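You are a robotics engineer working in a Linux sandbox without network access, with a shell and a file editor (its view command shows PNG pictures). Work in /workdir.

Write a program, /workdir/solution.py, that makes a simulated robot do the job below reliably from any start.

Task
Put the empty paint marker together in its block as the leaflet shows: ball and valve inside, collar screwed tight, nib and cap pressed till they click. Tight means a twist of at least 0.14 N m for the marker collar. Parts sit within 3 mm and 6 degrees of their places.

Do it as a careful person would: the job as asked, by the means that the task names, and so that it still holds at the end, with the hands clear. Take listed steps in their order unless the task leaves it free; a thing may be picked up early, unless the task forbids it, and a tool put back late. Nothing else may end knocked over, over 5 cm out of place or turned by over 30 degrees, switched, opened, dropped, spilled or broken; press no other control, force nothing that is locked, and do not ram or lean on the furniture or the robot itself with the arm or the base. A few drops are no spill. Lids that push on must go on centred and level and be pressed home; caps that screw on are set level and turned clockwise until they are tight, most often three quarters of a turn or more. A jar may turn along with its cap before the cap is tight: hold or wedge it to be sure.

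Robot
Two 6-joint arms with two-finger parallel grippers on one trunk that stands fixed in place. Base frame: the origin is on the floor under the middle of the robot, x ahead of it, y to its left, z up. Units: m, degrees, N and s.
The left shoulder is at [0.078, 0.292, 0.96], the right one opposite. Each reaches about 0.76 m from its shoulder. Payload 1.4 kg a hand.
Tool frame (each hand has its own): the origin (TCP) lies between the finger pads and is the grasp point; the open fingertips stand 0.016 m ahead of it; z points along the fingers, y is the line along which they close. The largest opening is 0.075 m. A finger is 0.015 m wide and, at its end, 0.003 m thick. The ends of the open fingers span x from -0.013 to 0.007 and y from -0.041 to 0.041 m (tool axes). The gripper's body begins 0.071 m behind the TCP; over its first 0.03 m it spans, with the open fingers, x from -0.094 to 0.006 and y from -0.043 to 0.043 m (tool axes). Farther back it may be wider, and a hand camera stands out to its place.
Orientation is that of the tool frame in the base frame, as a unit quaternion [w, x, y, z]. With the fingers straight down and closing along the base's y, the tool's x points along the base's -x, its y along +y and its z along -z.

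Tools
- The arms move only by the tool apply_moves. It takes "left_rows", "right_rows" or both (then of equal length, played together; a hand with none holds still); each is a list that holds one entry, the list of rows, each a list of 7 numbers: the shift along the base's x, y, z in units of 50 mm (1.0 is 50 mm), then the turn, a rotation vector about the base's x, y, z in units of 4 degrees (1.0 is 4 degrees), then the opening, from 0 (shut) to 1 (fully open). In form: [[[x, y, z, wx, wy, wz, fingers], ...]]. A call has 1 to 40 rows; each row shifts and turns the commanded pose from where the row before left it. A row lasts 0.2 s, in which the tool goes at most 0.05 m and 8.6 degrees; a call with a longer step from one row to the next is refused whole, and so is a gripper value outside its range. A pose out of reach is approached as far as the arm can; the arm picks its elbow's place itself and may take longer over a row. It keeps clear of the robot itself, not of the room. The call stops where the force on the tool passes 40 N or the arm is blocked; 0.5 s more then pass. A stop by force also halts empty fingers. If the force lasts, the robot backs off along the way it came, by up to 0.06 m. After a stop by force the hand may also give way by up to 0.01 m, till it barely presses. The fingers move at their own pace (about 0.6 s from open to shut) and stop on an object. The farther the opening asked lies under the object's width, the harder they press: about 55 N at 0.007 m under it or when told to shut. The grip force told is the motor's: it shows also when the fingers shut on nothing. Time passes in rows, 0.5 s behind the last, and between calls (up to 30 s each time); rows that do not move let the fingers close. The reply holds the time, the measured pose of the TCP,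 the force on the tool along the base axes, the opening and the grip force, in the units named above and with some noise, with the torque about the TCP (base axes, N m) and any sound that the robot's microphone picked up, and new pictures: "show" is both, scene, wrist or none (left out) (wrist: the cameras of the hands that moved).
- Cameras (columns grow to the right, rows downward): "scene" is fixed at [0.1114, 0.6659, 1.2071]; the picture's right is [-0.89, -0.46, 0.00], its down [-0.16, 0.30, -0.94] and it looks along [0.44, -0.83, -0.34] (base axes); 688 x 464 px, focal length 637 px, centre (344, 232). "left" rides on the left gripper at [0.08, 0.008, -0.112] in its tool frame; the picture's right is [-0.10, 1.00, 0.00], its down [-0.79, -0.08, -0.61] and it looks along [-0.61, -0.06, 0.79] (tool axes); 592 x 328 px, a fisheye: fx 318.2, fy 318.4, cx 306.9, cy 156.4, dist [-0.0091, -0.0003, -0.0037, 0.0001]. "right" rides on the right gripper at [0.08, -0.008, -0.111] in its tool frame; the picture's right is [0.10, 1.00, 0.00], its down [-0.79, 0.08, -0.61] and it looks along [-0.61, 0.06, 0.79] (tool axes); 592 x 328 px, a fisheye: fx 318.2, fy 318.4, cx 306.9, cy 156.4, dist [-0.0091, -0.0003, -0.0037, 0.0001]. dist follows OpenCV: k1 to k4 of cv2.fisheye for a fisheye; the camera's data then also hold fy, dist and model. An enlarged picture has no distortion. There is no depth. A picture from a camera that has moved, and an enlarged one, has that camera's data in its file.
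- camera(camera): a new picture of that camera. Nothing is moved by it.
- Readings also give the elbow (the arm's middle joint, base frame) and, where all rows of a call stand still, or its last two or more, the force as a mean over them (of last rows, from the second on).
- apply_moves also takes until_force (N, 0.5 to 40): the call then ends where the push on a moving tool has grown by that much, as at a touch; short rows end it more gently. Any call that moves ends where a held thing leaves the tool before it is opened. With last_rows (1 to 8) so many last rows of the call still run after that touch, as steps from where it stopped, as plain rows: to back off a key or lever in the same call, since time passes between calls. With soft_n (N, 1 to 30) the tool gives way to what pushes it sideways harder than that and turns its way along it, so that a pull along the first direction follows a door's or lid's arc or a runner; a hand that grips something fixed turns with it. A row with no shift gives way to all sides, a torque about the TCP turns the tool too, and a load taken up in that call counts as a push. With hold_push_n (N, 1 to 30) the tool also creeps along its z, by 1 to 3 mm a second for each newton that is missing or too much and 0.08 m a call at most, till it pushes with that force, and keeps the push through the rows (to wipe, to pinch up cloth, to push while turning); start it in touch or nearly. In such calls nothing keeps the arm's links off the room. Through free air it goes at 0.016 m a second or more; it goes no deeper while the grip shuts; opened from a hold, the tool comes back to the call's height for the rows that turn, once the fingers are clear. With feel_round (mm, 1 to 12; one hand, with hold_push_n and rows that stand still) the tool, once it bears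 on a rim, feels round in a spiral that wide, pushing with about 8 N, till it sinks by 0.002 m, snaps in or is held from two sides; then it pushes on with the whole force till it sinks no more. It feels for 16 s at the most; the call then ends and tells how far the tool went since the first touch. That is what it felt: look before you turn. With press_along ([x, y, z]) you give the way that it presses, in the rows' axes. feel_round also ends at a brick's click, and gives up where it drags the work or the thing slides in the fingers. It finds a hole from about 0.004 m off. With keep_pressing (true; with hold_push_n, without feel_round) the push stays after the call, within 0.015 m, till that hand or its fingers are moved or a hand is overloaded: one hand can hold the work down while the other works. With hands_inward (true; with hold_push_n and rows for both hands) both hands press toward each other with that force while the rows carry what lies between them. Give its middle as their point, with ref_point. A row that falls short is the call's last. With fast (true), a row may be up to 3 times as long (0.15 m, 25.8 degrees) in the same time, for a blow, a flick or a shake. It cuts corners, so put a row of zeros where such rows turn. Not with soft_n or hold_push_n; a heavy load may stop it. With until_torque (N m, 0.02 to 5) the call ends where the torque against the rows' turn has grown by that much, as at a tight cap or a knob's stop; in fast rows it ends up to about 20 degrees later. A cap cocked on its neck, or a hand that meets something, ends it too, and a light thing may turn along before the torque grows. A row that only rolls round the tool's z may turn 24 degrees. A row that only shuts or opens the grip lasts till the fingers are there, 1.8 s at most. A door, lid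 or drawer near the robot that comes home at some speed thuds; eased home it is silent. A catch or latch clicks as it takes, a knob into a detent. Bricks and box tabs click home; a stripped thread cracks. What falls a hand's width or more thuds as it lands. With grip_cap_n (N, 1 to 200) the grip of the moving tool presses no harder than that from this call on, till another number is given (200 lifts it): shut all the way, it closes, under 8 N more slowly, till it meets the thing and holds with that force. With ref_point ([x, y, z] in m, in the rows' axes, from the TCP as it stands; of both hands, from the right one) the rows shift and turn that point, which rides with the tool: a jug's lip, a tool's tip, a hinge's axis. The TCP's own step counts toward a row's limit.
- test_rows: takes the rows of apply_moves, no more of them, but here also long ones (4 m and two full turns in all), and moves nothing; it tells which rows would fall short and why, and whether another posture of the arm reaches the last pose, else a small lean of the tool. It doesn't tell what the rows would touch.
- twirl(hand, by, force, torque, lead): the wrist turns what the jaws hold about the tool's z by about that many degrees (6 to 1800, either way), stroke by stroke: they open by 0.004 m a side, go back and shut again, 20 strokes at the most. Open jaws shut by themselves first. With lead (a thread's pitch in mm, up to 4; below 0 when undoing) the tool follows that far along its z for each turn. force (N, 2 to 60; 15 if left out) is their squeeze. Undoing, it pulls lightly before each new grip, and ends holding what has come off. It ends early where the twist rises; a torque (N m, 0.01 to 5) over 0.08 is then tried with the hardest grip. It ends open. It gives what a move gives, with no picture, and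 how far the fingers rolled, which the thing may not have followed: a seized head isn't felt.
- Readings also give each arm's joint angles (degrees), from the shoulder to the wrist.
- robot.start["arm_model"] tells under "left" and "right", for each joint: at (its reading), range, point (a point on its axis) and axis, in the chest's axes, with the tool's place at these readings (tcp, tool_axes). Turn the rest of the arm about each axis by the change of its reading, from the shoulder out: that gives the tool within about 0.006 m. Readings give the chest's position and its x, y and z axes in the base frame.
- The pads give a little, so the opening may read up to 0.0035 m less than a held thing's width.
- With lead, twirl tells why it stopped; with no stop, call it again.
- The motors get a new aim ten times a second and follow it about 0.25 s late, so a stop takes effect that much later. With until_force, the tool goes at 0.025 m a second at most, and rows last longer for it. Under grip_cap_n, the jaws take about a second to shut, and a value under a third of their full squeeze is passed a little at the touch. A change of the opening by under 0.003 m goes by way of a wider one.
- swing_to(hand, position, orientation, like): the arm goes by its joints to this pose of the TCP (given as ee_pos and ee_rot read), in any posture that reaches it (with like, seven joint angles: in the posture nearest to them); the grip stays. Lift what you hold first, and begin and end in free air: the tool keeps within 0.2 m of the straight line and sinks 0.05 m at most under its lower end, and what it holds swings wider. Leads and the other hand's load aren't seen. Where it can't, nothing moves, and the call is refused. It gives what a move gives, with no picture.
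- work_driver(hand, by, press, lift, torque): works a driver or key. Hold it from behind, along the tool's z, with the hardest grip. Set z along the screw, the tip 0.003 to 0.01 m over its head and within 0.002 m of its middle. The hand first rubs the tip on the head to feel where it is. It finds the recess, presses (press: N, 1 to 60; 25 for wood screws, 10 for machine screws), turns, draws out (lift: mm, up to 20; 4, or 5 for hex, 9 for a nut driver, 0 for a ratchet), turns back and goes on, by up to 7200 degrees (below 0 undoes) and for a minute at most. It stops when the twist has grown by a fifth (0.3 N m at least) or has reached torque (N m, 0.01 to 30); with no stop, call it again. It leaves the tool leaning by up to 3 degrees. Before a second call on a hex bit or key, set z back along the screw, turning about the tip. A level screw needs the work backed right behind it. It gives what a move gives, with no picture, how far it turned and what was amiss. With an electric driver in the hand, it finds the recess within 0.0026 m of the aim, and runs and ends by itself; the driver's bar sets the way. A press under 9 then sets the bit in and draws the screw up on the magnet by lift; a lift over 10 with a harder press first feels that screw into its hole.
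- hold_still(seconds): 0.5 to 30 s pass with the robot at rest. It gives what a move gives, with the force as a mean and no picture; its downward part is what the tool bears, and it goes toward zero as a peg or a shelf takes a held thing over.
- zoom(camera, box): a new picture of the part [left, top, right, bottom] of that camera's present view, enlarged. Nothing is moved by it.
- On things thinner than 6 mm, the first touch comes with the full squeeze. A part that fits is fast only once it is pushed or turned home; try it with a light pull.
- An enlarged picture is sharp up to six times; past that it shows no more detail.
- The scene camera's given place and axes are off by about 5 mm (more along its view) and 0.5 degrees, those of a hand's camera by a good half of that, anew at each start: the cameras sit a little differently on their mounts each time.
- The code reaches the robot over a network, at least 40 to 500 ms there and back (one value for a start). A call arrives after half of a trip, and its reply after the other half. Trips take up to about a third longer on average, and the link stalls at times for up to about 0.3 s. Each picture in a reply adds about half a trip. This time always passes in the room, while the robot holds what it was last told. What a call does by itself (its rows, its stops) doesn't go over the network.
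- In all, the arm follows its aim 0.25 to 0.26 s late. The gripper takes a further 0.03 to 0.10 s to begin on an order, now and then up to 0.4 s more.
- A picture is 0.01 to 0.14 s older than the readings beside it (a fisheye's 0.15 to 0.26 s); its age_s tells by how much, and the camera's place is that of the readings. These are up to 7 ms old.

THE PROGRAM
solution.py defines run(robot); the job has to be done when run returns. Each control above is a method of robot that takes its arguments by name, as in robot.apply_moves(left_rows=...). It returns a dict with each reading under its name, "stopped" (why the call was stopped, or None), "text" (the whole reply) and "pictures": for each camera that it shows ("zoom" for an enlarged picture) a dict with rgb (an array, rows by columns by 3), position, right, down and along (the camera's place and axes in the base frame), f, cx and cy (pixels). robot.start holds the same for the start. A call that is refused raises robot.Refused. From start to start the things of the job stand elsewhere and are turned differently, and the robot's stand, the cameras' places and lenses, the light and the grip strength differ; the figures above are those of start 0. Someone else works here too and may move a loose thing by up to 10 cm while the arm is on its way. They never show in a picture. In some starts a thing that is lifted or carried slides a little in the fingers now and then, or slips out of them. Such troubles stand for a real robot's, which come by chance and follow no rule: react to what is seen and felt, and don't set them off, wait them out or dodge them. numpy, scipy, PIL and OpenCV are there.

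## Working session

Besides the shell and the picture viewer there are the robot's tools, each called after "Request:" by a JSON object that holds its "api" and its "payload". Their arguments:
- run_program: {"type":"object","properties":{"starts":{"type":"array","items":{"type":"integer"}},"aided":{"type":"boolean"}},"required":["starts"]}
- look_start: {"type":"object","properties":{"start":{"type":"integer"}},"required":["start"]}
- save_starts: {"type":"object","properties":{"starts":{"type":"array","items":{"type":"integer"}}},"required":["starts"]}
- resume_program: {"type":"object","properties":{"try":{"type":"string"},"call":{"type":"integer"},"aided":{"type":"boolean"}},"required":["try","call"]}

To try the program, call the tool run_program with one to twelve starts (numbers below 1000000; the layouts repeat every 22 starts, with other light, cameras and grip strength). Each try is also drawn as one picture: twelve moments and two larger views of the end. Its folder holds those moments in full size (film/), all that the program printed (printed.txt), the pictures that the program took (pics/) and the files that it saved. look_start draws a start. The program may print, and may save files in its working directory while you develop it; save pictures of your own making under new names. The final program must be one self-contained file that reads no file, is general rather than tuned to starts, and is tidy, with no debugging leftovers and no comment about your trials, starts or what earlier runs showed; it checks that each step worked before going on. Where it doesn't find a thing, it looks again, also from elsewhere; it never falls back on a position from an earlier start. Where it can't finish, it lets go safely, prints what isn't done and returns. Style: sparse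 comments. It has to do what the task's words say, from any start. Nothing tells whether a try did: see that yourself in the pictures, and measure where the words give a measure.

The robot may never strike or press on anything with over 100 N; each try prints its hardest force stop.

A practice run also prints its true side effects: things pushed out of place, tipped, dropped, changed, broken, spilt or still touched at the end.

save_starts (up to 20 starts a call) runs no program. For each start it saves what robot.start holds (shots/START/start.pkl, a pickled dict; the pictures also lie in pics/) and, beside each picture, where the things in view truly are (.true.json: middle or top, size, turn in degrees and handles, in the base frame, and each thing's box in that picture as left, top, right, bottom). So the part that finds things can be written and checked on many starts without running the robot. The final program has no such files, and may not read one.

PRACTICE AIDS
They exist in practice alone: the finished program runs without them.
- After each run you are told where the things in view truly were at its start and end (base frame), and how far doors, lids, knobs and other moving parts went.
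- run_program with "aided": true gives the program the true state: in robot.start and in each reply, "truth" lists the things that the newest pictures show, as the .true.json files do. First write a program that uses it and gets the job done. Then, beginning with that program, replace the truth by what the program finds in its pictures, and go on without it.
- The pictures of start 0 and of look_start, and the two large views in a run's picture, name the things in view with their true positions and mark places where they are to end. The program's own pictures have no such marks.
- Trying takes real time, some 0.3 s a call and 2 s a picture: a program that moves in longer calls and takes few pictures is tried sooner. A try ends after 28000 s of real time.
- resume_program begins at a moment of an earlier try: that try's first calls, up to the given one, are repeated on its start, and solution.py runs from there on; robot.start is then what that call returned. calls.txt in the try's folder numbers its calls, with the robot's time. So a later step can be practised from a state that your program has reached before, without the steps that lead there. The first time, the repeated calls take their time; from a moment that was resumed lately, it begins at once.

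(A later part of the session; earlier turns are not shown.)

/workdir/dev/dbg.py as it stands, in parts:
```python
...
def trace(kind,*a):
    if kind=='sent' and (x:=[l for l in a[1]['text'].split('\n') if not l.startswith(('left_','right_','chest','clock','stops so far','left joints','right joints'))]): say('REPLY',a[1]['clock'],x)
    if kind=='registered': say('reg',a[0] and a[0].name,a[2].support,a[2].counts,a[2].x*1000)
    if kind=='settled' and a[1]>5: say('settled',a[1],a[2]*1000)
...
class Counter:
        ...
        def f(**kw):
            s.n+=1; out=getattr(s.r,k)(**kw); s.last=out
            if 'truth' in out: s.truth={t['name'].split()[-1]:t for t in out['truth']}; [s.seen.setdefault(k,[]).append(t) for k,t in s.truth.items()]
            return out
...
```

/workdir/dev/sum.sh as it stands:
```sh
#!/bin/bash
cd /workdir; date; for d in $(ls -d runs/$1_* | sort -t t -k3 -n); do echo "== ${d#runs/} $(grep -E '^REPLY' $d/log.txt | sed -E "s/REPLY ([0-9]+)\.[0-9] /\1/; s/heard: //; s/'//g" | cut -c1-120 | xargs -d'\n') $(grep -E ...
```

```bash
cd /workdir && dev/sum.sh 042; grep -n "####" runs/042_start48/log.txt; awk '/#### collar/,0' runs/042_start48/log.txt | cut -c1-210 | head -120
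```

```text
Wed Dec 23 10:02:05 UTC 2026
== 042_start29 169[thud] 1098[snap] 1232[snap] DONE True
== 042_start43 178[thud] 941[snap] 1108[snap] DONE True
  1 TROUBLE the collar did not go in [put_in]
== 042_start45 168[thud] 748[snap] 869[snap] DONE True
== 042_start48 158[thud] 353[thud] FAILED collar
  1 TROUBLE the left hand does not get to its place [put_in, enter, centre, settle]
  2 TROUBLE the collar did not go in [put_in]
  3 TROUBLE the collar was not found [put_in, fetch, locate]
== 042_start51 144[thud] 819[snap] 969[snap] DONE True
== 042_start60 196[thud] 822[snap] 993[snap] DONE True
== 042_start61 149[thud] 927[snap] 1060[snap] DONE True
  2 TROUBLE the collar is not seen in the marker [screw, height]
== 042_start63 152[thud] 876[snap] 992[snap] DONE True
  1 TROUBLE the collar is no longer where it was [put_in, fetch, pick, recheck]
== 042_start64 163[thud] 771[snap] 941[snap] DONE True
== 042_start76 187[thud] 726[snap] 878[snap] DONE True
== 042_start111 3[head pan, tilt: [23.8, 64.3]] 6[head pan, tilt: [23.8, 64.3]] 12[head pan, tilt: [23.8, 64.3]] 15[head pan, tilt: [23.8, 64.3]] 17[head pan, tilt: [23.8, 64.3]] 19[head pan, tilt: [23.8, 64.3]] 21[head pan, tilt: [23.8, 64.3]] 27[head pan, tilt: [23.8, 64.3]] 31[head pan, tilt: [23.8, 64.3]] 33[head pan, tilt: [23.8, 64.3]] 35[head pan, tilt: [23.8, 64.3]] 37[head pan, tilt: [23.8, 64.3]] 43[head pan, tilt: [23.8, 64.3]] 50[head pan, tilt: [23.8, 64.3]] 57[head pan, tilt: [23.8, 64.3]] 62[head pan, tilt: [23.8, 64.3]] 68[head pan, tilt: [23.8, 64.3]] 75[head pan, tilt: [23.8, 64.3]] 81[head pan, tilt: [23.8, 64.3]] 87[head pan, tilt: [23.8, 64.3]] 92[head pan, tilt: [23.8, 64.3]] 98[head pan, tilt: [23.8, 64.3]] 105[head pan, tilt: [23.8, 64.3]] 130[head pan, tilt: [23.8, 64.3]] 134[head pan, tilt: [23.8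, 64.3]] 141[head pan, tilt: [23.8, 64.3]] 145[head pan, tilt: [23.8, 64.3]] 151[head pan, tilt: [23.8, 64.3]] 155[head pan, tilt: [23.8, 64.3]] 162[head pan, tilt: [23.8, 64.3]] 168[head pan, tilt: [23.8, 64.3]] 175[head pan, tilt: [23.8, 64.3]] 180[head pan, tilt: [23.8, 64.3]] 185[head pan, tilt: [23.8, 64.3]] 191[head pan, tilt: [23.8, 64.3]] 199[head pan, tilt: [23.8, 64.3]] 219[head pan, tilt: [23.8, 64.3]] 225[head pan, tilt: [23.8, 64.3]] 230[head pan, tilt: [23.8, 64.3]] 234[head pan, tilt: [23.8, 64.3]] 238[head pan, tilt: [23.8, 64.3]] 240[head pan, tilt: [23.8, 64.3]] 241[head pan, tilt: [23.8, 64.3]] 244[head pan, tilt: [23.8, 64.3]] 247[head pan, tilt: [23.8, 64.3]] 250[head pan, tilt: [23.8, 64.3]] 253[head pan, tilt: [23.8, 64.3]] 257[head pan, tilt: [23.8, 64.3]] 259[head pan, tilt: [23.8, 64.3]] 260[head pan, tilt: [23.8, 64.3], thud] 263[head pan, tilt: [23.8, 64.3]] 269[head pan, tilt: [23.8, 64.3]] 276[head pan, tilt: [23.8, 64.3]] 285[head pan, tilt: [23.8, 64.3]] 294[head pan, tilt: [23.8, 64.3]] 300[head pan, tilt: [23.8, 64.3]] 306[head pan, tilt: [23.8, 64.3]] 310[head pan, tilt: [23.8, 64.3]] 314[head pan, tilt: [23.8, 64.3]] 315[head pan, tilt: [23.8, 64.3]] 316[head pan, tilt: [23.8, 64.3]] 319[head pan, tilt: [23.8, 64.3]] 320[head pan, tilt: [23.8, 64.3]] 323[head pan, tilt: [23.8, 64.3]] 326[head pan, tilt: [23.8, 64.3]] 331[head pan, tilt: [23.8, 64.3]] 336[head pan, tilt: [23.8, 64.3]] 338[head pan, tilt: [23.8, 64.3]] 343[head pan, tilt: [23.8, 64.3]] 344[head pan, tilt: [23.8, 64.3]] 346[head pan, tilt: [23.8, 64.3]] 347[head pan, tilt: [23.8, 64.3]] 348[head pan, tilt: [23.8, 64.3]] 349[head pan, tilt: [23.8, 64.3]] 354[head pan, tilt: [23.8, 64.3]] 355[head pan, tilt: [23.8, 64.3]] 356[head pan, tilt: [23.8, 64.3]] 361[head pan, tilt: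 [23.8, 64.3]] 363[head pan, tilt: [23.8, 64.3]] 364[head pan, tilt: [23.8, 64.3]] 366[head pan, tilt: [23.8, 64.3]] 368[head pan, tilt: [23.8, 64.3]] 376[head pan, tilt: [23.8, 64.3]] 382[head pan, tilt: [23.8, 64.3]] 390[head pan, tilt: [23.8, 64.3]] 396[head pan, tilt: [23.8, 64.3]] 401[head pan, tilt: [23.8, 64.3]] 405[head pan, tilt: [23.8, 64.3]] 409[head pan, tilt: [23.8, 64.3]] 410[head pan, tilt: [23.8, 64.3]] 412[head pan, tilt: [23.8, 64.3]] 414[head pan, tilt: [23.8, 64.3]] 415[head pan, tilt: [23.8, 64.3]] 418[head pan, tilt: [23.8, 64.3]] 421[head pan, tilt: [23.8, 64.3]] 425[head pan, tilt: [23.8, 64.3]] 430[head pan, tilt: [23.8, 64.3]] 433[head pan, tilt: [23.8, 64.3]] 438[head pan, tilt: [23.8, 64.3]] 439[head pan, tilt: [23.8, 64.3]] 440[head pan, tilt: [23.8, 64.3]] 442[head pan, tilt: [23.8, 64.3]] 446[head pan, tilt: [23.8, 64.3]] 447[head pan, tilt: [23.8, 64.3]] 448[head pan, tilt: [23.8, 64.3]] 453[head pan, tilt: [23.8, 64.3]] 455[head pan, tilt: [23.8, 64.3]] 456[head pan, tilt: [23.8, 64.3]] 458[head pan, tilt: [23.8, 64.3]] 459[head pan, tilt: [23.8, 64.3]] 460[head pan, tilt: [23.8, 64.3]] 461[head pan, tilt: [23.8, 64.3]] 463[head pan, tilt: [23.8, 64.3]] 464[head pan, tilt: [23.8, 64.3]] 465[head pan, tilt: [23.8, 64.3]] 466[head pan, tilt: [23.8, 64.3]] 468[head pan, tilt: [23.8, 64.3]] 469[head pan, tilt: [23.8, 64.3]] 471[head pan, tilt: [23.8, 64.3]] 473[head pan, tilt: [23.8, 64.3]] 474[head pan, tilt: [23.8, 64.3]] 475[head pan, tilt: [23.8, 64.3]] 477[head pan, tilt: [23.8, 64.3]] 478[head pan, tilt: [23.8, 64.3]] 480[head pan, tilt: [23.8, 64.3]] 481[head pan, tilt: [23.8, 64.3]] 486[head pan, tilt: [23.8, 64.3]] 488[head pan, tilt: [23.8, 64.3]] 490[head pan, tilt: [23.8, 64.3]] 491[head pan, tilt: [23.8, 64.3]] 494[head pan, tilt: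 [23.8, 64.3]] 501[head pan, tilt: [23.8, 64.3]] 507[head pan, tilt: [23.8, 64.3]] 527[head pan, tilt: [23.8, 64.3]] 530[head pan, tilt: [23.8, 64.3]] 533[head pan, tilt: [23.8, 64.3]] 534[head pan, tilt: [23.8, 64.3]] 536[head pan, tilt: [23.8, 64.3]] 541[head pan, tilt: [23.8, 64.3]] 544[head pan, tilt: [23.8, 64.3]] 546[head pan, tilt: [23.8, 64.3]] 548[head pan, tilt: [23.8, 64.3]] 550[head pan, tilt: [23.8, 64.3]] 551[head pan, tilt: [23.8, 64.3]] 553[head pan, tilt: [23.8, 64.3]] 555[head pan, tilt: [23.8, 64.3]] 556[head pan, tilt: [23.8, 64.3]] 558[head pan, tilt: [23.8, 64.3]] 560[head pan, tilt: [23.8, 64.3]] 561[head pan, tilt: [23.8, 64.3]] 563[head pan, tilt: [23.8, 64.3]] 565[head pan, tilt: [23.8, 64.3]] 566[head pan, tilt: [23.8, 64.3]] 567[head pan, tilt: [23.8, 64.3]] 572[head pan, tilt: [23.8, 64.3]] 575[head pan, tilt: [23.8, 64.3]] 576[head pan, tilt: [23.8, 64.3]] 578[head pan, tilt: [23.8, 64.3]] 579[head pan, tilt: [23.8, 64.3]] 581[head pan, tilt: [23.8, 64.3]] 586[head pan, tilt: [23.8, 64.3]] 587[head pan, tilt: [23.8, 64.3]] 589[head pan, tilt: [23.8, 64.3]] 594[head pan, tilt: [23.8, 64.3]] 596[head pan, tilt: [23.8, 64.3]] 598[head pan, tilt: [23.8, 64.3]] 603[head pan, tilt: [23.8, 64.3]] 604[head pan, tilt: [23.8, 64.3]] 606[head pan, tilt: [23.8, 64.3]] 610[head pan, tilt: [23.8, 64.3]] 613[head pan, tilt: [23.8, 64.3]] 615[head pan, tilt: [23.8, 64.3]] 619[head pan, tilt: [23.8, 64.3]] 620[head pan, tilt: [23.8, 64.3]] 622[head pan, tilt: [23.8, 64.3]] 627[head pan, tilt: [23.8, 64.3]] 629[head pan, tilt: [23.8, 64.3]] 631[head pan, tilt: [23.8, 64.3]] 633[head pan, tilt: [23.8, 64.3]] 637[head pan, tilt: [23.8, 64.3]] 638[head pan, tilt: [23.8, 64.3]] 641[head pan, tilt: [23.8, 64.3]] 645[head pan, tilt: [23.8, 64.3]] 648[head pan, tilt: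 [23.8, 64.3]] 649[head pan, tilt: [23.8, 64.3]] 651[head pan, tilt: [23.8, 64.3]] 656[head pan, tilt: [23.8, 64.3]] 657[head pan, tilt: [23.8, 64.3]] 658[head pan, tilt: [23.8, 64.3]] 663[head pan, tilt: [23.8, 64.3]] 666[head pan, tilt: [23.8, 64.3]] 671[head pan, tilt: [23.8, 64.3]] 672[head pan, tilt: [23.8, 64.3]] 673[head pan, tilt: [23.8, 64.3]] 678[head pan, tilt: [23.8, 64.3]] 680[head pan, tilt: [23.8, 64.3]] 682[head pan, tilt: [23.8, 64.3]] 687[head pan, tilt: [23.8, 64.3]] 688[head pan, tilt: [23.8, 64.3]] 689[head pan, tilt: [23.8, 64.3]] 694[head pan, tilt: [23.8, 64.3]] 697[head pan, tilt: [23.8, 64.3]] 698[head pan, tilt: [23.8, 64.3]] 700[head pan, tilt: [23.8, 64.3]] 705[head pan, tilt: [23.8, 64.3]] 706[head pan, tilt: [23.8, 64.3]] 707[head pan, tilt: [23.8, 64.3]] 712[head pan, tilt: [23.8, 64.3]] 714[head pan, tilt: [23.8, 64.3]] 716[head pan, tilt: [23.8, 64.3]] 717[head pan, tilt: [23.8, 64.3]] 719[head pan, tilt: [23.8, 64.3]] 721[head pan, tilt: [23.8, 64.3]] 722[head pan, tilt: [23.8, 64.3]] 724[head pan, tilt: [23.8, 64.3]] 726[head pan, tilt: [23.8, 64.3]] 727[head pan, tilt: [23.8, 64.3]] 729[head pan, tilt: [23.8, 64.3]] 731[head pan, tilt: [23.8, 64.3]] 732[head pan, tilt: [23.8, 64.3]] 734[head pan, tilt: [23.8, 64.3]] 736[head pan, tilt: [23.8, 64.3]] 737[head pan, tilt: [23.8, 64.3]] 739[head pan, tilt: [23.8, 64.3]] 741[head pan, tilt: [23.8, 64.3]] 742[head pan, tilt: [23.8, 64.3]] 744[head pan, tilt: [23.8, 64.3]] 748[head pan, tilt: [23.8, 64.3]] 751[head pan, tilt: [23.8, 64.3]] 753[head pan, tilt: [23.8, 64.3]] 758[head pan, tilt: [23.8, 64.3]] 759[head pan, tilt: [23.8, 64.3]] 761[head pan, tilt: [23.8, 64.3]] 766[head pan, tilt: [23.8, 64.3]] 769[head pan, tilt: [23.8, 64.3]] 771[head pan, tilt: [23.8, 64.3]] 772[head pan, tilt: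 [23.8, 64.3]] 773[head pan, tilt: [23.8, 64.3]] 775[head pan, tilt: [23.8, 64.3]] 777[head pan, tilt: [23.8, 64.3]] 778[head pan, tilt: [23.8, 64.3]] 781[head pan, tilt: [23.8, 64.3]] 782[head pan, tilt: [23.8, 64.3]] 784[head pan, tilt: [23.8, 64.3]] 786[head pan, tilt: [23.8, 64.3]] 792[head pan, tilt: [23.8, 64.3]] 798[head pan, tilt: [23.8, 64.3]] 805[head pan, tilt: [23.8, 64.3]] 810[head pan, tilt: [23.8, 64.3]] 816[head pan, tilt: [23.8, 64.3]] 826[head pan, tilt: [23.8, 64.3]] 830[head pan, tilt: [23.8, 64.3]] 834[head pan, tilt: [23.8, 64.3]] 835[head pan, tilt: [23.8, 64.3]] 838[head pan, tilt: [23.8, 64.3]] 839[head pan, tilt: [23.8, 64.3]] 841[head pan, tilt: [23.8, 64.3]] 844[head pan, tilt: [23.8, 64.3]] 849[head pan, tilt: [23.8, 64.3]] 855[head pan, tilt: [23.8, 64.3]] 857[head pan, tilt: [23.8, 64.3]] 863[head pan, tilt: [23.8, 64.3]] 867[head pan, tilt: [23.8, 64.3]] 868[head pan, tilt: [23.8, 64.3]] 870[head pan, tilt: [23.8, 64.3]] 871[head pan, tilt: [23.8, 64.3]] 872[head pan, tilt: [23.8, 64.3]] 873[head pan, tilt: [23.8, 64.3]] 875[head pan, tilt: [23.8, 64.3]] 876[head pan, tilt: [23.8, 64.3]] 881[head pan, tilt: [23.8, 64.3]] 883[head pan, tilt: [23.8, 64.3]] 885[head pan, tilt: [23.8, 64.3]] 886[head pan, tilt: [23.8, 64.3]] 888[head pan, tilt: [23.8, 64.3]] 890[head pan, tilt: [23.8, 64.3]] 898[head pan, tilt: [23.8, 64.3]] 904[head pan, tilt: [23.8, 64.3]] 909[head pan, tilt: [23.8, 64.3]] 914[head pan, tilt: [23.8, 64.3]] 916[head pan, tilt: [23.8, 64.3]] 917[head pan, tilt: [23.8, 64.3]] 918[head pan, tilt: [23.8, 64.3]] 920[head pan, tilt: [23.8, 64.3]] 921[head pan, tilt: [23.8, 64.3]] 923[head pan, tilt: [23.8, 64.3]] 924[head pan, tilt: [23.8, 64.3], snap] 925[head pan, tilt: [23.8, 64.3]] 926[head pan, tilt: [23.8, 64.3]] 928[head pan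, tilt: [23.8, 64.3]] 931[head pan, tilt: [23.8, 64.3]] 937[head pan, tilt: [23.8, 64.3]] 944[head pan, tilt: [23.8, 64.3]] 949[head pan, tilt: [23.8, 64.3]] 954[head pan, tilt: [23.8, 64.3]] 959[head pan, tilt: [23.8, 64.3]] 964[head pan, tilt: [23.8, 64.3]] 969[head pan, tilt: [23.8, 64.3]] 975[head pan, tilt: [23.8, 64.3]] 982[head pan, tilt: [23.8, 64.3]] 987[head pan, tilt: [23.8, 64.3]] 992[head pan, tilt: [23.8, 64.3]] 998[head pan, tilt: [23.8, 64.3]] 1005[head pan, tilt: [23.8, 64.3]] 1013[head pan, tilt: [23.8, 64.3]] 1019[head pan, tilt: [23.8, 64.3]] 1025[head pan, tilt: [23.8, 64.3]] 1029[head pan, tilt: [23.8, 64.3]] 1033[head pan, tilt: [23.8, 64.3]] 1034[head pan, tilt: [23.8, 64.3]] 1035[head pan, tilt: [23.8, 64.3]] 1037[head pan, tilt: [23.8, 64.3]] 1038[head pan, tilt: [23.8, 64.3]] 1040[head pan, tilt: [23.8, 64.3]] 1042[head pan, tilt: [23.8, 64.3]] 1045[head pan, tilt: [23.8, 64.3]] 1047[head pan, tilt: [23.8, 64.3]] 1052[head pan, tilt: [23.8, 64.3]] 1057[head pan, tilt: [23.8, 64.3]] 1059[head pan, tilt: [23.8, 64.3]] 1064[head pan, tilt: [23.8, 64.3]] 1065[head pan, tilt: [23.8, 64.3]] 1066[head pan, tilt: [23.8, 64.3]] 1067[head pan, tilt: [23.8, 64.3]] 1069[head pan, tilt: [23.8, 64.3]] 1071[head pan, tilt: [23.8, 64.3]] 1072[head pan, tilt: [23.8, 64.3]] 1074[head pan, tilt: [23.8, 64.3]] 1075[head pan, tilt: [23.8, 64.3]] 1076[head pan, tilt: [23.8, 64.3]] 1081[head pan, tilt: [23.8, 64.3]] 1082[head pan, tilt: [23.8, 64.3]] 1083[head pan, tilt: [23.8, 64.3]] 1085[head pan, tilt: [23.8, 64.3]] 1086[head pan, tilt: [23.8, 64.3]] 1091[head pan, tilt: [23.8, 64.3]] 1092[head pan, tilt: [23.8, 64.3]] 1094[head pan, tilt: [23.8, 64.3]] 1096[head pan, tilt: [23.8, 64.3]] 1098[head pan, tilt: [23.8, 64.3]] 1100[head pan, tilt: [23.8, 64.3]] 1103[head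 pan, tilt: [23.8, 64.3]] 1105[head pan, tilt: [23.8, 64.3]] 1107[head pan, tilt: [23.8, 64.3]] 1108[head pan, tilt: [23.8, 64.3]] 1111[head pan, tilt: [23.8, 64.3]] 1119[head pan, tilt: [23.8, 64.3]] 1124[head pan, tilt: [23.8, 64.3]] 1129[head pan, tilt: [23.8, 64.3]] 1134[head pan, tilt: [23.8, 64.3]] 1136[head pan, tilt: [23.8, 64.3]] 1137[head pan, tilt: [23.8, 64.3]] 1138[head pan, tilt: [23.8, 64.3]] 1140[head pan, tilt: [23.8, 64.3]] 1141[head pan, tilt: [23.8, 64.3]] 1143[head pan, tilt: [23.8, 64.3]] 1144[head pan, tilt: [23.8, 64.3]] 1146[head pan, tilt: [23.8, 64.3]] 1147[head pan, tilt: [23.8, 64.3]] 1149[head pan, tilt: [23.8, 64.3], snap] 1150[head pan, tilt: [23.8, 64.3]] 1151[head pan, tilt: [23.8, 64.3]] 1153[head pan, tilt: [23.8, 64.3]] 1155[head pan, tilt: [23.8, 64.3]] 1162[head pan, tilt: [23.8, 64.3]] DONE True
== 042_start115 183[thud] 900[stopped in row 16 (right hand): the held thing left the tool; the commanded pose is now the measured one] 1157[snap] 1395[snap] DONE True
  1 TROUBLE the valve is no longer where it was [put_in, fetch, pick, recheck]
  1 TROUBLE the right arm fell short: stopped in row 16 (right hand): the held thing left the tool; the commanded pose is now the measured one [screw, sweep, follow, 
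1:#### ball cpu 0
31:#### valve cpu 26
56:#### collar cpu 31
#### collar cpu 31
CHECKPOINT 2put1 162
track [ 0.09 -0.13  0.    0.   -0.    0.58] (0.8654289888856295, 0.6902230646515078)
review cap 0.9089770086206628
review nib 0.8715707764563092
review collar 0.8456098581057416
inspect collar 3 [array([ 1.22,  0.82, -0.08])]
cost 4.663731409644191
pick collar left [ 0.71  0.   -0.71  0.04] (0.022599999900448937, 0.038599999900448934, array([-0.03, -0.  ,  0.06]))
fit 10 recheck [ 0.64  0.11 -0.19  0.01 -0.09  0.05] 0.8649990939418414 0
fit 11 recheck [ 1.12 -0.02  0.1   0.02 -0.12  0.15] 0.8812649470754653 0
gripped collar 0.0206 34.0
reg right [0.99] [15.] [-0.49  1.68  0.86  2.17 -7.42  2.91]
reg right [0.86] [125.] [-1.12 -1.47  1.9   4.9   1.25 -2.86]
watch [-0.11 -0.12  0.   -3.9  -1.21 -0.  ] [0.81 0.97 0.81] [True, True, True]
fit 12 collar [-0.51 -0.44 -2.02 -0.06  0.15 -0.  ] [0.94 0.   0.  ] [88.  0.  0.]
watch [-0.25  0.02  0.   -2.52  2.44  0.  ] [0.94 0.   0.83] [True, True, True]
fit 13 collar [ 0.59  0.8   9.58  4.39 -3.13 -0.02] [0.75 0.   0.  ] [112.   0.   0.]
aimed [-0.37  0.49 11.27]
dip [0.06 0.21 1.7 ] [-2.8  2.9  0.8]
settled 23 [-1.28 -2.53 -0.46 -9.6   6.25 -3.47]
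TROUBLE the left hand does not get to its place ['attempt', 'install', 'g', 'put_in', 'enter', 'centre', 'settle']
REPLY 353.4 ['heard: thud']
reg left [0.42] [232.] [ 1.48 -0.47  1.44 -0.5  -6.76 -0.47]
CHECKPOINT 2put2 247
track [0. 0. 0. 0. 0. 0.] (0.2701755217362611, 0.6987561539054339)
board [564.14 148.09 765.41] -73.48863330835493
leaflet None 0.2178237596223746
leaflet None 0.18844997273113767
leaflet None 0.28186171299697255
leaflet left 0.8855967646728898
reg right [0.9] [141.] [ 1.2   2.07  2.13  4.79 -4.26 -0.94]
detected [('cap', np.float64(1.89), array([391.77, 377.05, 761.22]), 0), ('nib', np.float64(1.75), array([461.91,  -9.25, 764.49]), 1), ('collar', np.float64(1.25), array([458.12, 154.83, 759.93]), 0)]
track [-0.02  0.2  -0.   -0.   -0.    2.22] (0.8618611853758823, 0.4080563669156295)
watch [-0.03 -0.15  0.    0.6  10.48  0.  ] [0.14 0.07] [True, True]
fit 14 collar [-0.08 -0.81 -0.66  4.01  4.36 -0.03] [0.13 0.23] [227.  75.]
inspect collar 3 [array([ 1.24,  0.81, -0.1 ])]
cost 4.297333731031744
pick collar left [ 0.71 -0.   -0.71  0.04] (0.02259999999988361, 0.03859999999988361, array([-0.03, -0.01,  0.06]))
fit 15 recheck [ 0.23 -0.28  0.12  0.04 -0.2  -0.19] 0.8511613228879893 0
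fit 16 recheck [ 0.89  0.36  0.08 -0.   -0.    0.28] 0.852225772918097 0
gripped collar 0.0208 34.9
reg left [0.94] [106.] [-0.96 -1.86 -3.61 15.72  9.09  1.04]
reg right [0.] [0.] [0. 0. 0. 0. 0. 0.]
watch [  0.29  -0.16  -0.   -26.24  -8.56  -0.  ] [0.88 0.14 0.06] [True, True, True]
fit 17 collar [-1.37  0.23 -0.86 -0.4   0.24 -0.01] [0.9  0.81 0.46] [ 87. 108. 133.]
watch [ -0.04   0.5    0.   -21.07  -3.23   0.  ] [0.78 0.24 0.15] [True, True, True]
fit 18 collar [-0.36 -0.1  -0.69  0.36  0.4  -0.  ] [0.76 0.74 0.61] [ 93. 122. 133.]
aimed [-0.07 -0.63 -0.21]
dip [-0.19 -1.31 -3.81] [-2.4 -0.8 -0.3]
lower [-0.33 -0.24 -8.78] [-0.9 -1.1  0. ]
reg right [0.] [0.] [0. 0. 0. 0. 0. 0.]
watch [ -0.07   0.58  -0.   -13.44  -4.64  -0.  ] [0.54 0.2  0.1 ] [True, True, True]
fit 19 collar [  1.44  -0.5  -10.21  -0.63  -0.37  -0.  ] [0.14 0.29 0.16] [185. 180. 157.]
TROUBLE the collar did not go in ['attempt', 'install', 'g', 'put_in']
CHECKPOINT 2put3 370
track [-0.11  0.05 -0.   -0.   -0.   -0.07] (0.8640499848292621, 0.32970547307274206)
review cap 0.8936162494851585
review nib 0.7952999460085453
watch [ 0.07 -0.2   0.    4.88  7.53  0.  ] [0.15 0.06] [True, True]
fit 20 collar [ 0.06 -0.46 -0.85  3.35  3.99 -0.07] [0.13 0.23] [229.  72.]
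reg right [0.96] [140.] [ 0.59  1.01  1.62  5.03 -5.08  1.45]
detected [('cap', np.float64(1.88), array([391.03, 376.85, 761.17]), 0), ('nib', np.float64(1.66), array([461.88,  -9.36, 764.43]), 1), ('collar', np.float64(1.45), array([601.2 ,  41.35, 778.46]), 0)]
inspect collar 3 [array([ 1.58,  0.83, -0.12]), array([1.  , 0.34, 0.  ])]
cost 7.58713534229232
pick collar right [0.08 0.99 0.09 0.02] (0.047536245708587346, 0.06353624570858735, array([-0.02, -0.01,  0.06]))
fit 21 recheck [-1.09 -0.52 -0.17  0.42  0.2  -0.19] 0.8664097477146715 0
fit 22 recheck [ 0.52  0.35 -0.48  0.13  0.07  0.36] 0.8335529844521004 0
gripped collar 0.0443 33.5
reg right [0.76] [92.] [ 1.18  0.42  1.78  3.77 -5.57  0.99]
reg right [0.] [0.] [0. 0. 0. 0. 0. 0.]
reg right [0.] [0.] [0. 0. 0. 0. 0. 0.]
reg right [0.] [0.] [0. 0. 0. 0. 0. 0.]
reg right [0.] [0.] [0. 0. 0. 0. 0. 0.]
inspect collar 3 [array([ 1.1 ,  0.66, -0.11])]
cost 2.7916314761206777
pick collar right [-0.97 -0.   -0.26  0.04] (0.02259999953348039, 0.038599999533480395, array([-0.01,  0.01,  0.06]))
reg right [0.] [0.] [0. 0. 0. 0. 0. 0.]
fit 23 recheck [-0.79 -1.79  0.4   0.67  0.33 -0.13] 0.8085487066102172 0
reg right [0.] [0.] [0. 0. 0. 0. 0. 0.]
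reg right [0.] [0.] [0. 0. 0. 0. 0. 0.]
fit 24 recheck [-0.17  1.74  1.43 -0.98 -0.49  0.13] 0.8593629416460964 0
gripped collar 0.0208 33.5
reg right [0.] [0.] [0. 0. 0. 0. 0. 0.]
reg right [0.] [0.] [0. 0. 0. 0. 0. 0.]
reg left [0.] [0.] [0. 0. 0. 0. 0. 0.]
watch [ -0.15  -0.06  -0.    10.49 -25.69  -0.  ] [0.25 0.04] [False, True, True]
fit 25 collar [-3.39 -0.5   0.12  0.86  0.05 -0.  ] [0.84 0.96] [90. 21.]
reg right [0.] [0.] [0. 0. 0. 0. 0. 0.]
reg right [0.] [0.] [0. 0. 0. 0. 0. 0.]
watch [ 0.04 -0.21  0.   23.9  -6.41 -0.  ] [0.21 0.11] [False, True, True]
fit 26 collar [-0.12  0.61 -0.42 -0.25 -0.22 -0.  ] [0.85 0.94] [110.  18.]
aimed [-2.36 -1.73  2.59]
reg right [0.] [0.] [0. 0. 0. 0. 0. 0.]
reg right [0.] [0.] [0. 0. 0. 0. 0. 0.]
watch [-0.11 -0.18  0.   26.22 -1.05  0.  ] [0.26 0.09] [False, True, True]
fit 27 collar [-0.82  0.65 -0.04  2.84  2.46  0.  ] [0.74 0.85] [116.  17.]
aimed [-0.93 -1.2   2.65]
dip [-0.28 -2.57 -6.53] [-0.1  0.8  0.4]
lower [ 0.38 -0.31 -8.9 ] [-0.6  0.   0.4]
reg right [0.] [0.] [0. 0. 0. 0. 0. 0.]
reg right [0.] [0.] [0. 0. 0. 0. 0. 0.]
watch [-0.12 -0.15  0.   16.45 -8.92  0.  ] [0.2  0.08] [False, True, True]
fit 28 collar [-0.25  0.32  6.55  2.5   3.22  0.02] [0.11 0.38] [133. 110.]
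TROUBLE the collar did not go in ['attempt', 'install', 'g', 'put_in']
CHECKPOINT 2put4 504
track [-0.03 -0.06 -0.   -0.   -0.    0.1 ] (0.8535366898839558, 0.5173552404707673)
review cap 0.9075165465623388
review nib 0.7967514968574767
watch [ 0.07 -0.08  0.    6.51  8.74 -0.  ] [0.13 0.08] [True, True]
fit 29 collar [-0.2  -0.99 -0.    2.9   3.49 -0.04] [0.14 0.23] [230.  87.]
reg right [0.88] [232.] [-0.57 -0.61 -2.29 -7.9   2.79  3.37]
detected [('cap', np.float64(1.86), array([391.31, 377.27, 761.17]), 0), ('nib', np.float64(1.65), array([462.22,  -9.15, 764.41]), 1), ('collar', np.float64(1.2), array([643.56, 192.68, 760.66]), 0)]
inspect collar 2 [array([0.52, 0.22, 1.  ]), array([ 0.51,  0.22, -0.13]), array([ 0.42,  0.16, -0.07])]
detected [('cap', np.float64(1.89), array([391.22, 376.94, 761.28]), 0), ('nib', np.float64(1.73), array([462.08,  -9.45, 764.5 ]), 1), ('collar', np.float64(1.03), array([648.49, 192.64, 760.59]), 0)]
reg left [0.83] [155.] [-1.76  0.73 -0.35  1.42  8.32  0.65]
inspect collar 3 [array([ 0.5 ,  0.15, -0.11]), array([0.49, 0.19, 1.  ]), array([ 0.45,  0.18, -0.1 ])]
TROUBLE the collar was not found ['attempt', 'install', 'g', 'put_in', 'fetch', 'locate']
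CHECKPOINT 2put5 602
track [-0.01  0.06 -0.   -0.   -0.    0.2 ] (0.8581797017084914, 0.5783647562586193)
```

View /workdir/runs/042_start48/film.png

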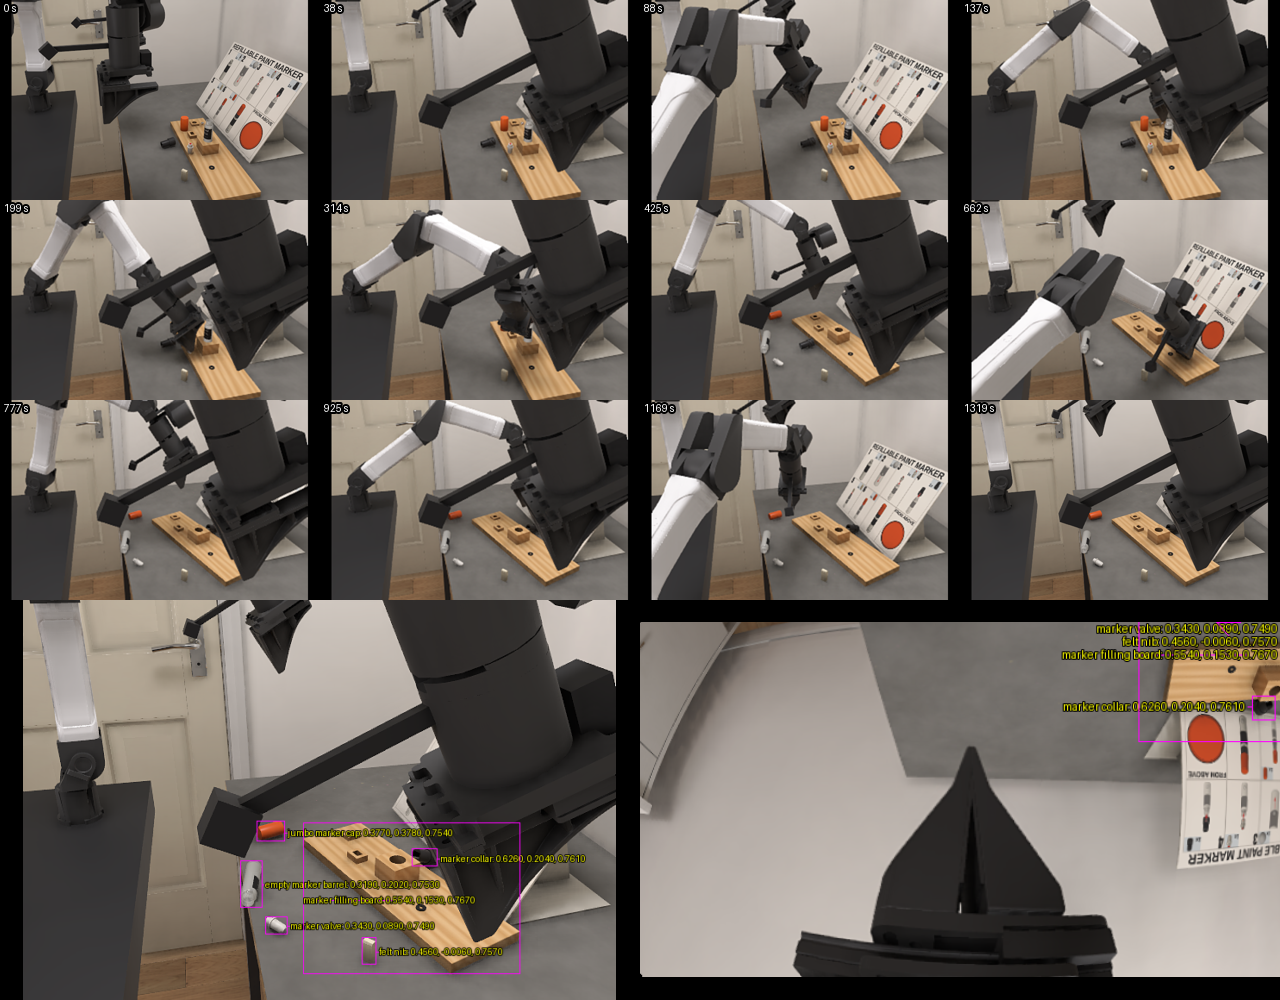

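```bash
cd /workdir && sed -i "s/'left joints','right joints'/'left joints','right joints','head pan'/" dev/dbg.py && sed -i "s/grep -E '^REPLY' \$d\/log.txt |/grep -E '^REPLY' \$d\/log.txt | grep -v \"\\\\]'\\\\]\$\" |/" dev/sum.sh && cat dev/show.py; rm -f dev/m1.png; python dev/show.py 042_start48 480 f12 f13; grep -n "" runs/042_start48/calls.txt | sed -n 205,250p | cut -c1-110
```

```text
import sys,glob,cv2,numpy as np
sys.path.insert(0,'dev'); from mont import montage
d=glob.glob('runs/'+sys.argv[1]+'*')[0] if not sys.argv[1].count('_') else 'runs/'+sys.argv[1]
P=sorted(glob.glob(d+'/pics/*.png')); ims=[];lab=[]
import json
for k in sys.argv[3:]:
    if k[0]=='f':
        f=glob.glob(d+'/f%03d_*.jpg'%int(k[1:]))[0]; im=cv2.imread(f)[...,::-1]
        for i in range(0,im.shape[1],592): ims.append(im[:,i:i+592]); lab.append(f.split('/')[-1])
    elif k[0]=='m':
        f=sorted(glob.glob(d+'/film/*'))[int(k[1:])]; ims.append(cv2.imread(f)[...,::-1]); lab.append(f.split('/')[-1])
    else:
        f=P[int(k)]; im=cv2.imread(f)[...,::-1]; im=(255*(im/255.)**.7).astype(np.uint8)
        if json.load(open(f[:-3]+'json'))['down'][2]>0: im=im[::-1,::-1]
        ims.append(im); lab.append(f.split('/')[-1])
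S=int(sys.argv[2]); ims=[cv2.resize(np.ascontiguousarray(i),None,fx=S/max(i.shape),fy=S/max(i.shape),interpolation=cv2.INTER_AREA) for i in ims]
montage(ims,min(len(ims),1600//S),'dev/m1.png',1,lab)
205:205 302.4 s zoom
206:206 302.6 s zoom
207:207 302.7 s zoom
208:208 302.9 s zoom
209:209 304.6 s apply_moves
210:210 306.0 s apply_moves
211:211 307.4 s apply_moves
212:212 308.7 s apply_moves
213:213 310.1 s apply_moves
214:214 311.6 s apply_moves
215:215 313.0 s apply_moves
216:216 314.4 s apply_moves
217:217 315.8 s apply_moves
218:218 317.2 s apply_moves
219:219 318.5 s apply_moves
220:220 319.9 s apply_moves
221:221 321.3 s apply_moves
222:222 322.7 s apply_moves
223:223 324.2 s apply_moves
224:224 325.6 s apply_moves
225:225 327.0 s apply_moves
226:226 328.3 s apply_moves
227:227 329.7 s apply_moves
228:228 331.1 s apply_moves
229:229 332.5 s apply_moves
230:230 333.9 s apply_moves
231:231 335.3 s apply_moves
232:232 336.7 s apply_moves
233:233 338.1 s apply_moves
234:234 339.5 s apply_moves
235:235 340.8 s apply_moves
236:236 341.8 s apply_moves
237:237 343.8 s apply_moves
238:238 344.6 s swing_to
239:239 353.4 s apply_moves
240:240 355.2 s apply_moves
241:241 355.2 s zoom
242:242 358.0 s apply_moves
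243:243 360.8 s apply_moves
244:244 361.6 s apply_moves
245:245 362.7 s apply_moves
246:246 366.4 s apply_moves
247:247 371.2 s apply_moves
248:248 371.3 s zoom
249:249 371.4 s zoom
250:250 371.6 s camera
```

View /workdir/dev/m1.png

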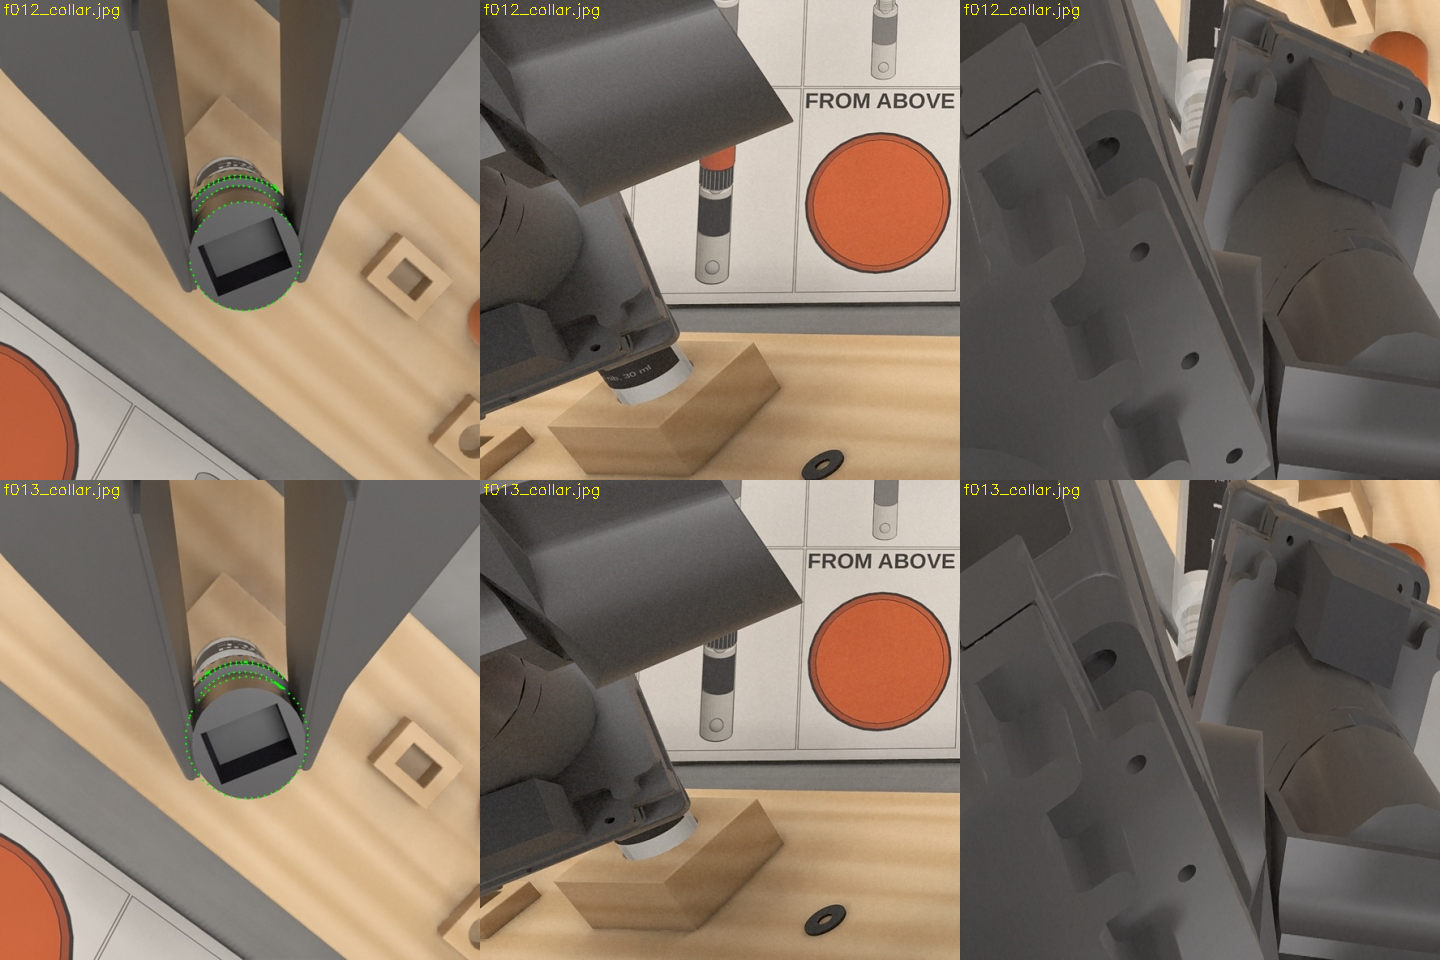

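```bash
cd /workdir && grep -B14 -A8 TROUBLE runs/042_start43/log.txt | cut -c1-170; echo; grep -B7 -A7 TROUBLE runs/042_start61/log.txt | cut -c1-170
```

```text
reg left [0.] [0.] [0. 0. 0. 0. 0. 0.]
reg right [0.] [0.] [0. 0. 0. 0. 0. 0.]
reg None [0.56] [49.] [-0.11 -0.24  0.18 -0.01  0.3   0.34]
watch [-0.75 -0.88  0.01  8.63 -3.76 -0.  ] [0.69 0.72] [False, True, True]
fit 18 collar [-0.06  0.06 -0.26 -0.37  0.48  0.  ] [0.72 0.75 0.68] [169. 128.  94.]
aimed [-0.66 -0.19  0.62]
dip [-0.69 -0.44 -5.01] [ 1.   0.1 -0.3]
lower [-0.56 -0.53 -8.28] [-0.2  0.6  0.3]
reg left [0.] [0.] [0. 0. 0. 0. 0. 0.]
reg left [0.] [0.] [0. 0. 0. 0. 0. 0.]
reg right [0.] [0.] [0. 0. 0. 0. 0. 0.]
reg None [0.56] [49.] [-0.13 -0.23  0.23 -0.05  0.28  0.33]
watch [-0.5  -0.56  0.    8.7  -6.56 -0.  ] [0.56 0.63] [False, True, True]
fit 19 collar [ 0.12  0.2  -0.14 -0.43  0.24  0.  ] [0.17 0.7  0.71] [232. 204. 154.]
TROUBLE the collar did not go in ['attempt', 'install', 'g', 'put_in']
CHECKPOINT 2put2 320
track [ -2.19  -1.62   0.     0.    -0.   -12.6 ] (0.7957238870918589, 0.7816822081802001)
watch [ 0.01  0.35  0.   -0.08  9.83 -0.  ] [0.72 0.69] [True, True]
fit 20 collar [ 0.29 -0.16 -0.01 -0.09 -0.18  0.  ] [0.84 0.82] [239. 154.]
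seated collar 6.9970952492065255 [-3.23  0.31 -1.26  0.11]
CHECKPOINT 2scr1 328
track [-0.25 -0.01  0.    0.   -0.    0.69] (0.7892041504835211, 0.7855308840831724)
twist cost 2.8971469413227986

track [-0.01 -0.02 -0.   -0.   -0.   -0.07] (0.8734633225522093, 0.7180169618309755)
review cap 0.9026365908716245
twist cost 3.5905471761782204
reg right [0.] [0.] [0. 0. 0. 0. 0. 0.]
reg right [0.] [0.] [0. 0. 0. 0. 0. 0.]
watch [ 3.65 -1.9   0.   -0.13 15.73 -0.  ] [0.39] [False]
fit 15 collar [1.3  0.27 2.56 1.63 0.36 0.  ] [0.4] [238.]
TROUBLE the collar is not seen in the marker ['attempt', 'install', 'g', 'screw', 'height']
CHECKPOINT 2put2 223
track [ 0.15  0.1  -0.   -0.   -0.    0.16] (0.8727038030979893, 0.7125203714507453)
review cap 0.9020720027915349
reg left [0.55] [62.] [-0.15 -0.04 -0.03 -0.18 -0.78  0.12]
watch [0.14 0.09 0.   3.43 2.36 0.  ] [0.74 0.73] [True, True]
fit 16 collar [ 0.24 -0.03  0.11 -0.25 -0.33 -0.  ] [0.8  0.81] [223. 196.]
seated collar 7.107684696339906 [-4.37  0.03 -5.75  0.24]
--
track [-0.06 -0.07 -0.   -0.   -0.   -0.09] (0.8743510686531777, 0.7139983009517381)
review cap 0.9032414466201806
twist cost 3.59232136834495
reg right [0.] [0.] [0. 0. 0. 0. 0. 0.]
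reg right [0.] [0.] [0. 0. 0. 0. 0. 0.]
watch [ 3.81 -3.23 -0.    7.91  6.53  0.  ] [0.41] [False]
fit 17 collar [ 0.34  0.75 -7.18 -0.76 -1.85 -0.  ] [0.38] [208.]
TROUBLE the collar is not seen in the marker ['attempt', 'install', 'g', 'screw', 'height']
CHECKPOINT 2put3 251
track [ 0.02 -0.   -0.   -0.   -0.    0.09] (0.8744552913362661, 0.7095683440653595)
review cap 0.9019302085576064
reg left [0.53] [62.] [-0.13 -0.07 -0.03 -0.52 -1.35  0.47]
watch [ 0.09 -0.01  0.    2.23  3.36 -0.  ] [0.77 0.75] [True, True]
fit 18 collar [ 0.28 -0.09  0.04 -0.12 -0.33  0.  ] [0.8  0.81] [222. 196.]
seated collar 7.042106438813617 [-2.1   0.09 -5.82  0.28]
```

```bash
cd /workdir && awk '/CHECKPOINT 2scr1/,/#### nib/' runs/042_start115/log.txt | grep -v "^reg\|^fit\|^watch" | cut -c1-130 | sed -E 's/([0-9]\.[0-9]{3})[0-9]+/\1/g' | paste -sd'|' | cut -c1-4500
```

```text
CHECKPOINT 2scr1 370|track [-0.4   0.02 -0.   -0.   -0.   -0.11] (0.805, 0.797)|twist cost 3.035|settled 7 [ 0.08  0.5  -1.29 -2.48  8.12 -4.08]|seated collar 7.428 [1.2  1.89 5.26 2.27]|collar grip 21.2|idle [0.12 0.06 0.1  0.07 0.07 0.09 0.07 0.03 0.08]|seated collar 6.724 [ 0.29  1.82 -0.6   2.39]|collar grip 21.2|end 0.07|seated collar 5.991 [-2.82  1.81 -5.51  2.25]|collar grip 21.2|end 0.05|seated collar 5.643 [-2.82  1.81 -5.29  2.35]|collar grip 21.2|end 0.05|seated collar 4.992 [-2.35  1.91 -6.64  2.35]|collar grip 21.1|end 0.06|seated collar 4.716 [-3.4   1.95 -6.46  2.47]|collar grip 21.1|end 0.08|seated collar 4.292 [-5.77  1.92 -5.4   2.55]|collar grip 20.7|end 0.03|seated collar 3.639 [75.38  0.62 85.03  0.24]|collar grip 21.2|end 0.06|seated collar 3.713 [78.37  0.43 85.99 -0.19]|collar grip 20.9|end 0.08|seated collar 2.555 [44.3   1.61 44.17  1.31]|collar grip 21.1|end 0.04|seated collar 1.827 [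 -3.41   3.07 -20.71   3.43]|collar grip 20.9|end 0.05|seated collar 0.821 [49.22 -0.04 81.87  0.49]|collar grip 20.9|end 0.08|seated collar 1.277 [-11.1    2.68 -14.85   3.56]|collar grip 20.7|REPLY 900.4 ['stopped in row 16 (right hand): the held thing left the tool; the commanded pose is now the measured one']|TROUBLE the right arm fell short: stopped in row 16 (right hand): the held thing left the tool; the commanded pose is now the meas|CHECKPOINT 2scr2 511|track [ 0.07 -0.01 -0.   -0.   -0.    0.06] (0.801, 0.802)|twist cost 3.464|seated collar -0.982 [-7.86  2.76  9.57 -2.23]|collar grip 20.299|twist 0.16 -0.27|twist 0.17 -0.26|twist 0.23 -0.29|twist 0.16 -0.24|twist 0.17 -0.23|twist 0.27 -0.35|twist 0.27 -0.35|twist 0.339 -0.41|seated collar -0.422 [-34.99   0.28 -37.78   0.35]|#### nib cpu 133
```

```bash
cd /workdir && rm -f dev/m1.png; grep -A1 "^watch" runs/042_start115/log.txt | grep -B1 collar | cut -c1-120 | sed -n 8,50p; python - <<'E'
import cv2,numpy as np,glob
def g(d,n): return cv2.imread(glob.glob(f'/workdir/runs/042_start{d}/f{n:03d}_*.jpg')[0])[:,:592]
fs=sorted(int(f.split('/')[-1][1:4]) for f in glob.glob('/workdir/runs/042_start115/f*_collar.jpg')); print(fs)
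cv2.imwrite('/workdir/dev/m1.png',cv2.resize(np.vstack([np.hstack([g(61,15),g(61,17),g(43,19)]),np.hstack([g(115,fs[-11]),g(115,fs[-8]),g(115,fs[-4])])]),None,fx=.8,fy=.8,interpolation=cv2.INTER_AREA))
E
```

```text
fit 19 collar [-1.24 -1.18 -0.03 -0.36  0.32  0.  ] [0.27 0.79 0.81] [196. 196. 126.]
--
watch [ 0.11  0.2  -0.   -2.22  6.26 -0.  ] [0.52 0.72] [False, True, True]
fit 20 collar [ 0.32  0.42 -0.05  0.47 -0.42 -0.28] [0.29 0.79 0.76] [199. 203. 121.]
--
watch [ 0.13  0.23 -0.   -1.18  6.33 -0.  ] [0.52 0.69] [False, True, True]
fit 21 collar [ 0.78  0.57  0.2  -0.36  0.32  0.78] [0.31 0.82 0.72] [199. 192. 118.]
--
watch [-0.01 -0.15  0.   -4.06 11.66  0.  ] [0.56 0.58] [False, True, True]
fit 22 collar [-0.04  0.1   0.33  0.17 -0.88 -0.  ] [0.81 0.8 ] [218. 177.]
--
watch [-0.38  2.38 -0.   -5.23  2.54 -0.  ] [0.68] [True]
fit 23 collar [ 0.27 -2.94  0.44  0.26  0.16 -0.  ] [0.83] [207.]
--
watch [-0.2   0.57  0.   -3.28  1.13  0.  ] [0.61] [True]
fit 24 collar [ 0.4  -2.98 -0.7  -0.01 -0.04  0.  ] [0.84] [214.]
--
watch [ 0.28  0.15  0.   -2.76 -0.44 -0.  ] [0.59] [True]
fit 25 collar [ 0.3  -2.88 -0.72 -0.34 -0.11 -0.  ] [0.83] [213.]
--
watch [ 0.31  0.39  0.   -1.06 -3.43 -0.  ] [0.6] [True]
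fit 26 collar [ 0.37 -2.95 -0.34 -0.33 -0.1  -0.  ] [0.84] [214.]
--
watch [-0.23 -0.    0.   -1.63 -1.85  0.  ] [0.61] [True]
fit 27 collar [ 0.31 -3.02 -0.65 -0.36 -0.17  0.  ] [0.83] [214.]
--
watch [ 0.16  0.26 -0.   -0.77 -4.5   0.  ] [0.58] [True]
fit 28 collar [ 0.36 -3.12 -0.27 -0.4  -0.12 -0.  ] [0.84] [214.]
--
watch [ 0.16  0.05  0.   -0.45 -8.    0.  ] [0.59] [True]
fit 29 collar [ 0.44 -3.16 -0.42 -0.45  0.02 -0.  ] [0.85] [213.]
--
watch [-0.79  2.33 -0.    2.65  2.16  0.  ] [0.78] [True]
fit 30 collar [-0.27 -0.6  -0.65  6.48  0.37  0.01] [0.48] [206.]
--
watch [-0.16  0.39 -0.    9.45  3.78 -0.  ] [0.76] [True]
fit 31 collar [-0.44 -0.17  0.07  6.64  0.29  0.01] [0.49] [206.]
--
watch [-0.14 -0.24 -0.    8.88  5.2   0.  ] [0.73] [True]
fit 32 collar [-0.22 -2.05 -1.18  3.57 -0.02  0.01] [0.52] [211.]
--
watch [ 0.02 -0.03 -0.   11.31  6.05  0.  ] [0.69] [True]
fit 33 collar [ 0.23 -4.59 -0.78 -0.97 -0.69  0.02] [0.84] [214.]
[17, 18, 19, 20, 21, 22, 23, 24, 25, 26, 27, 28, 29, 30, 31, 32, 33, 34, 35, 36, 37]
```

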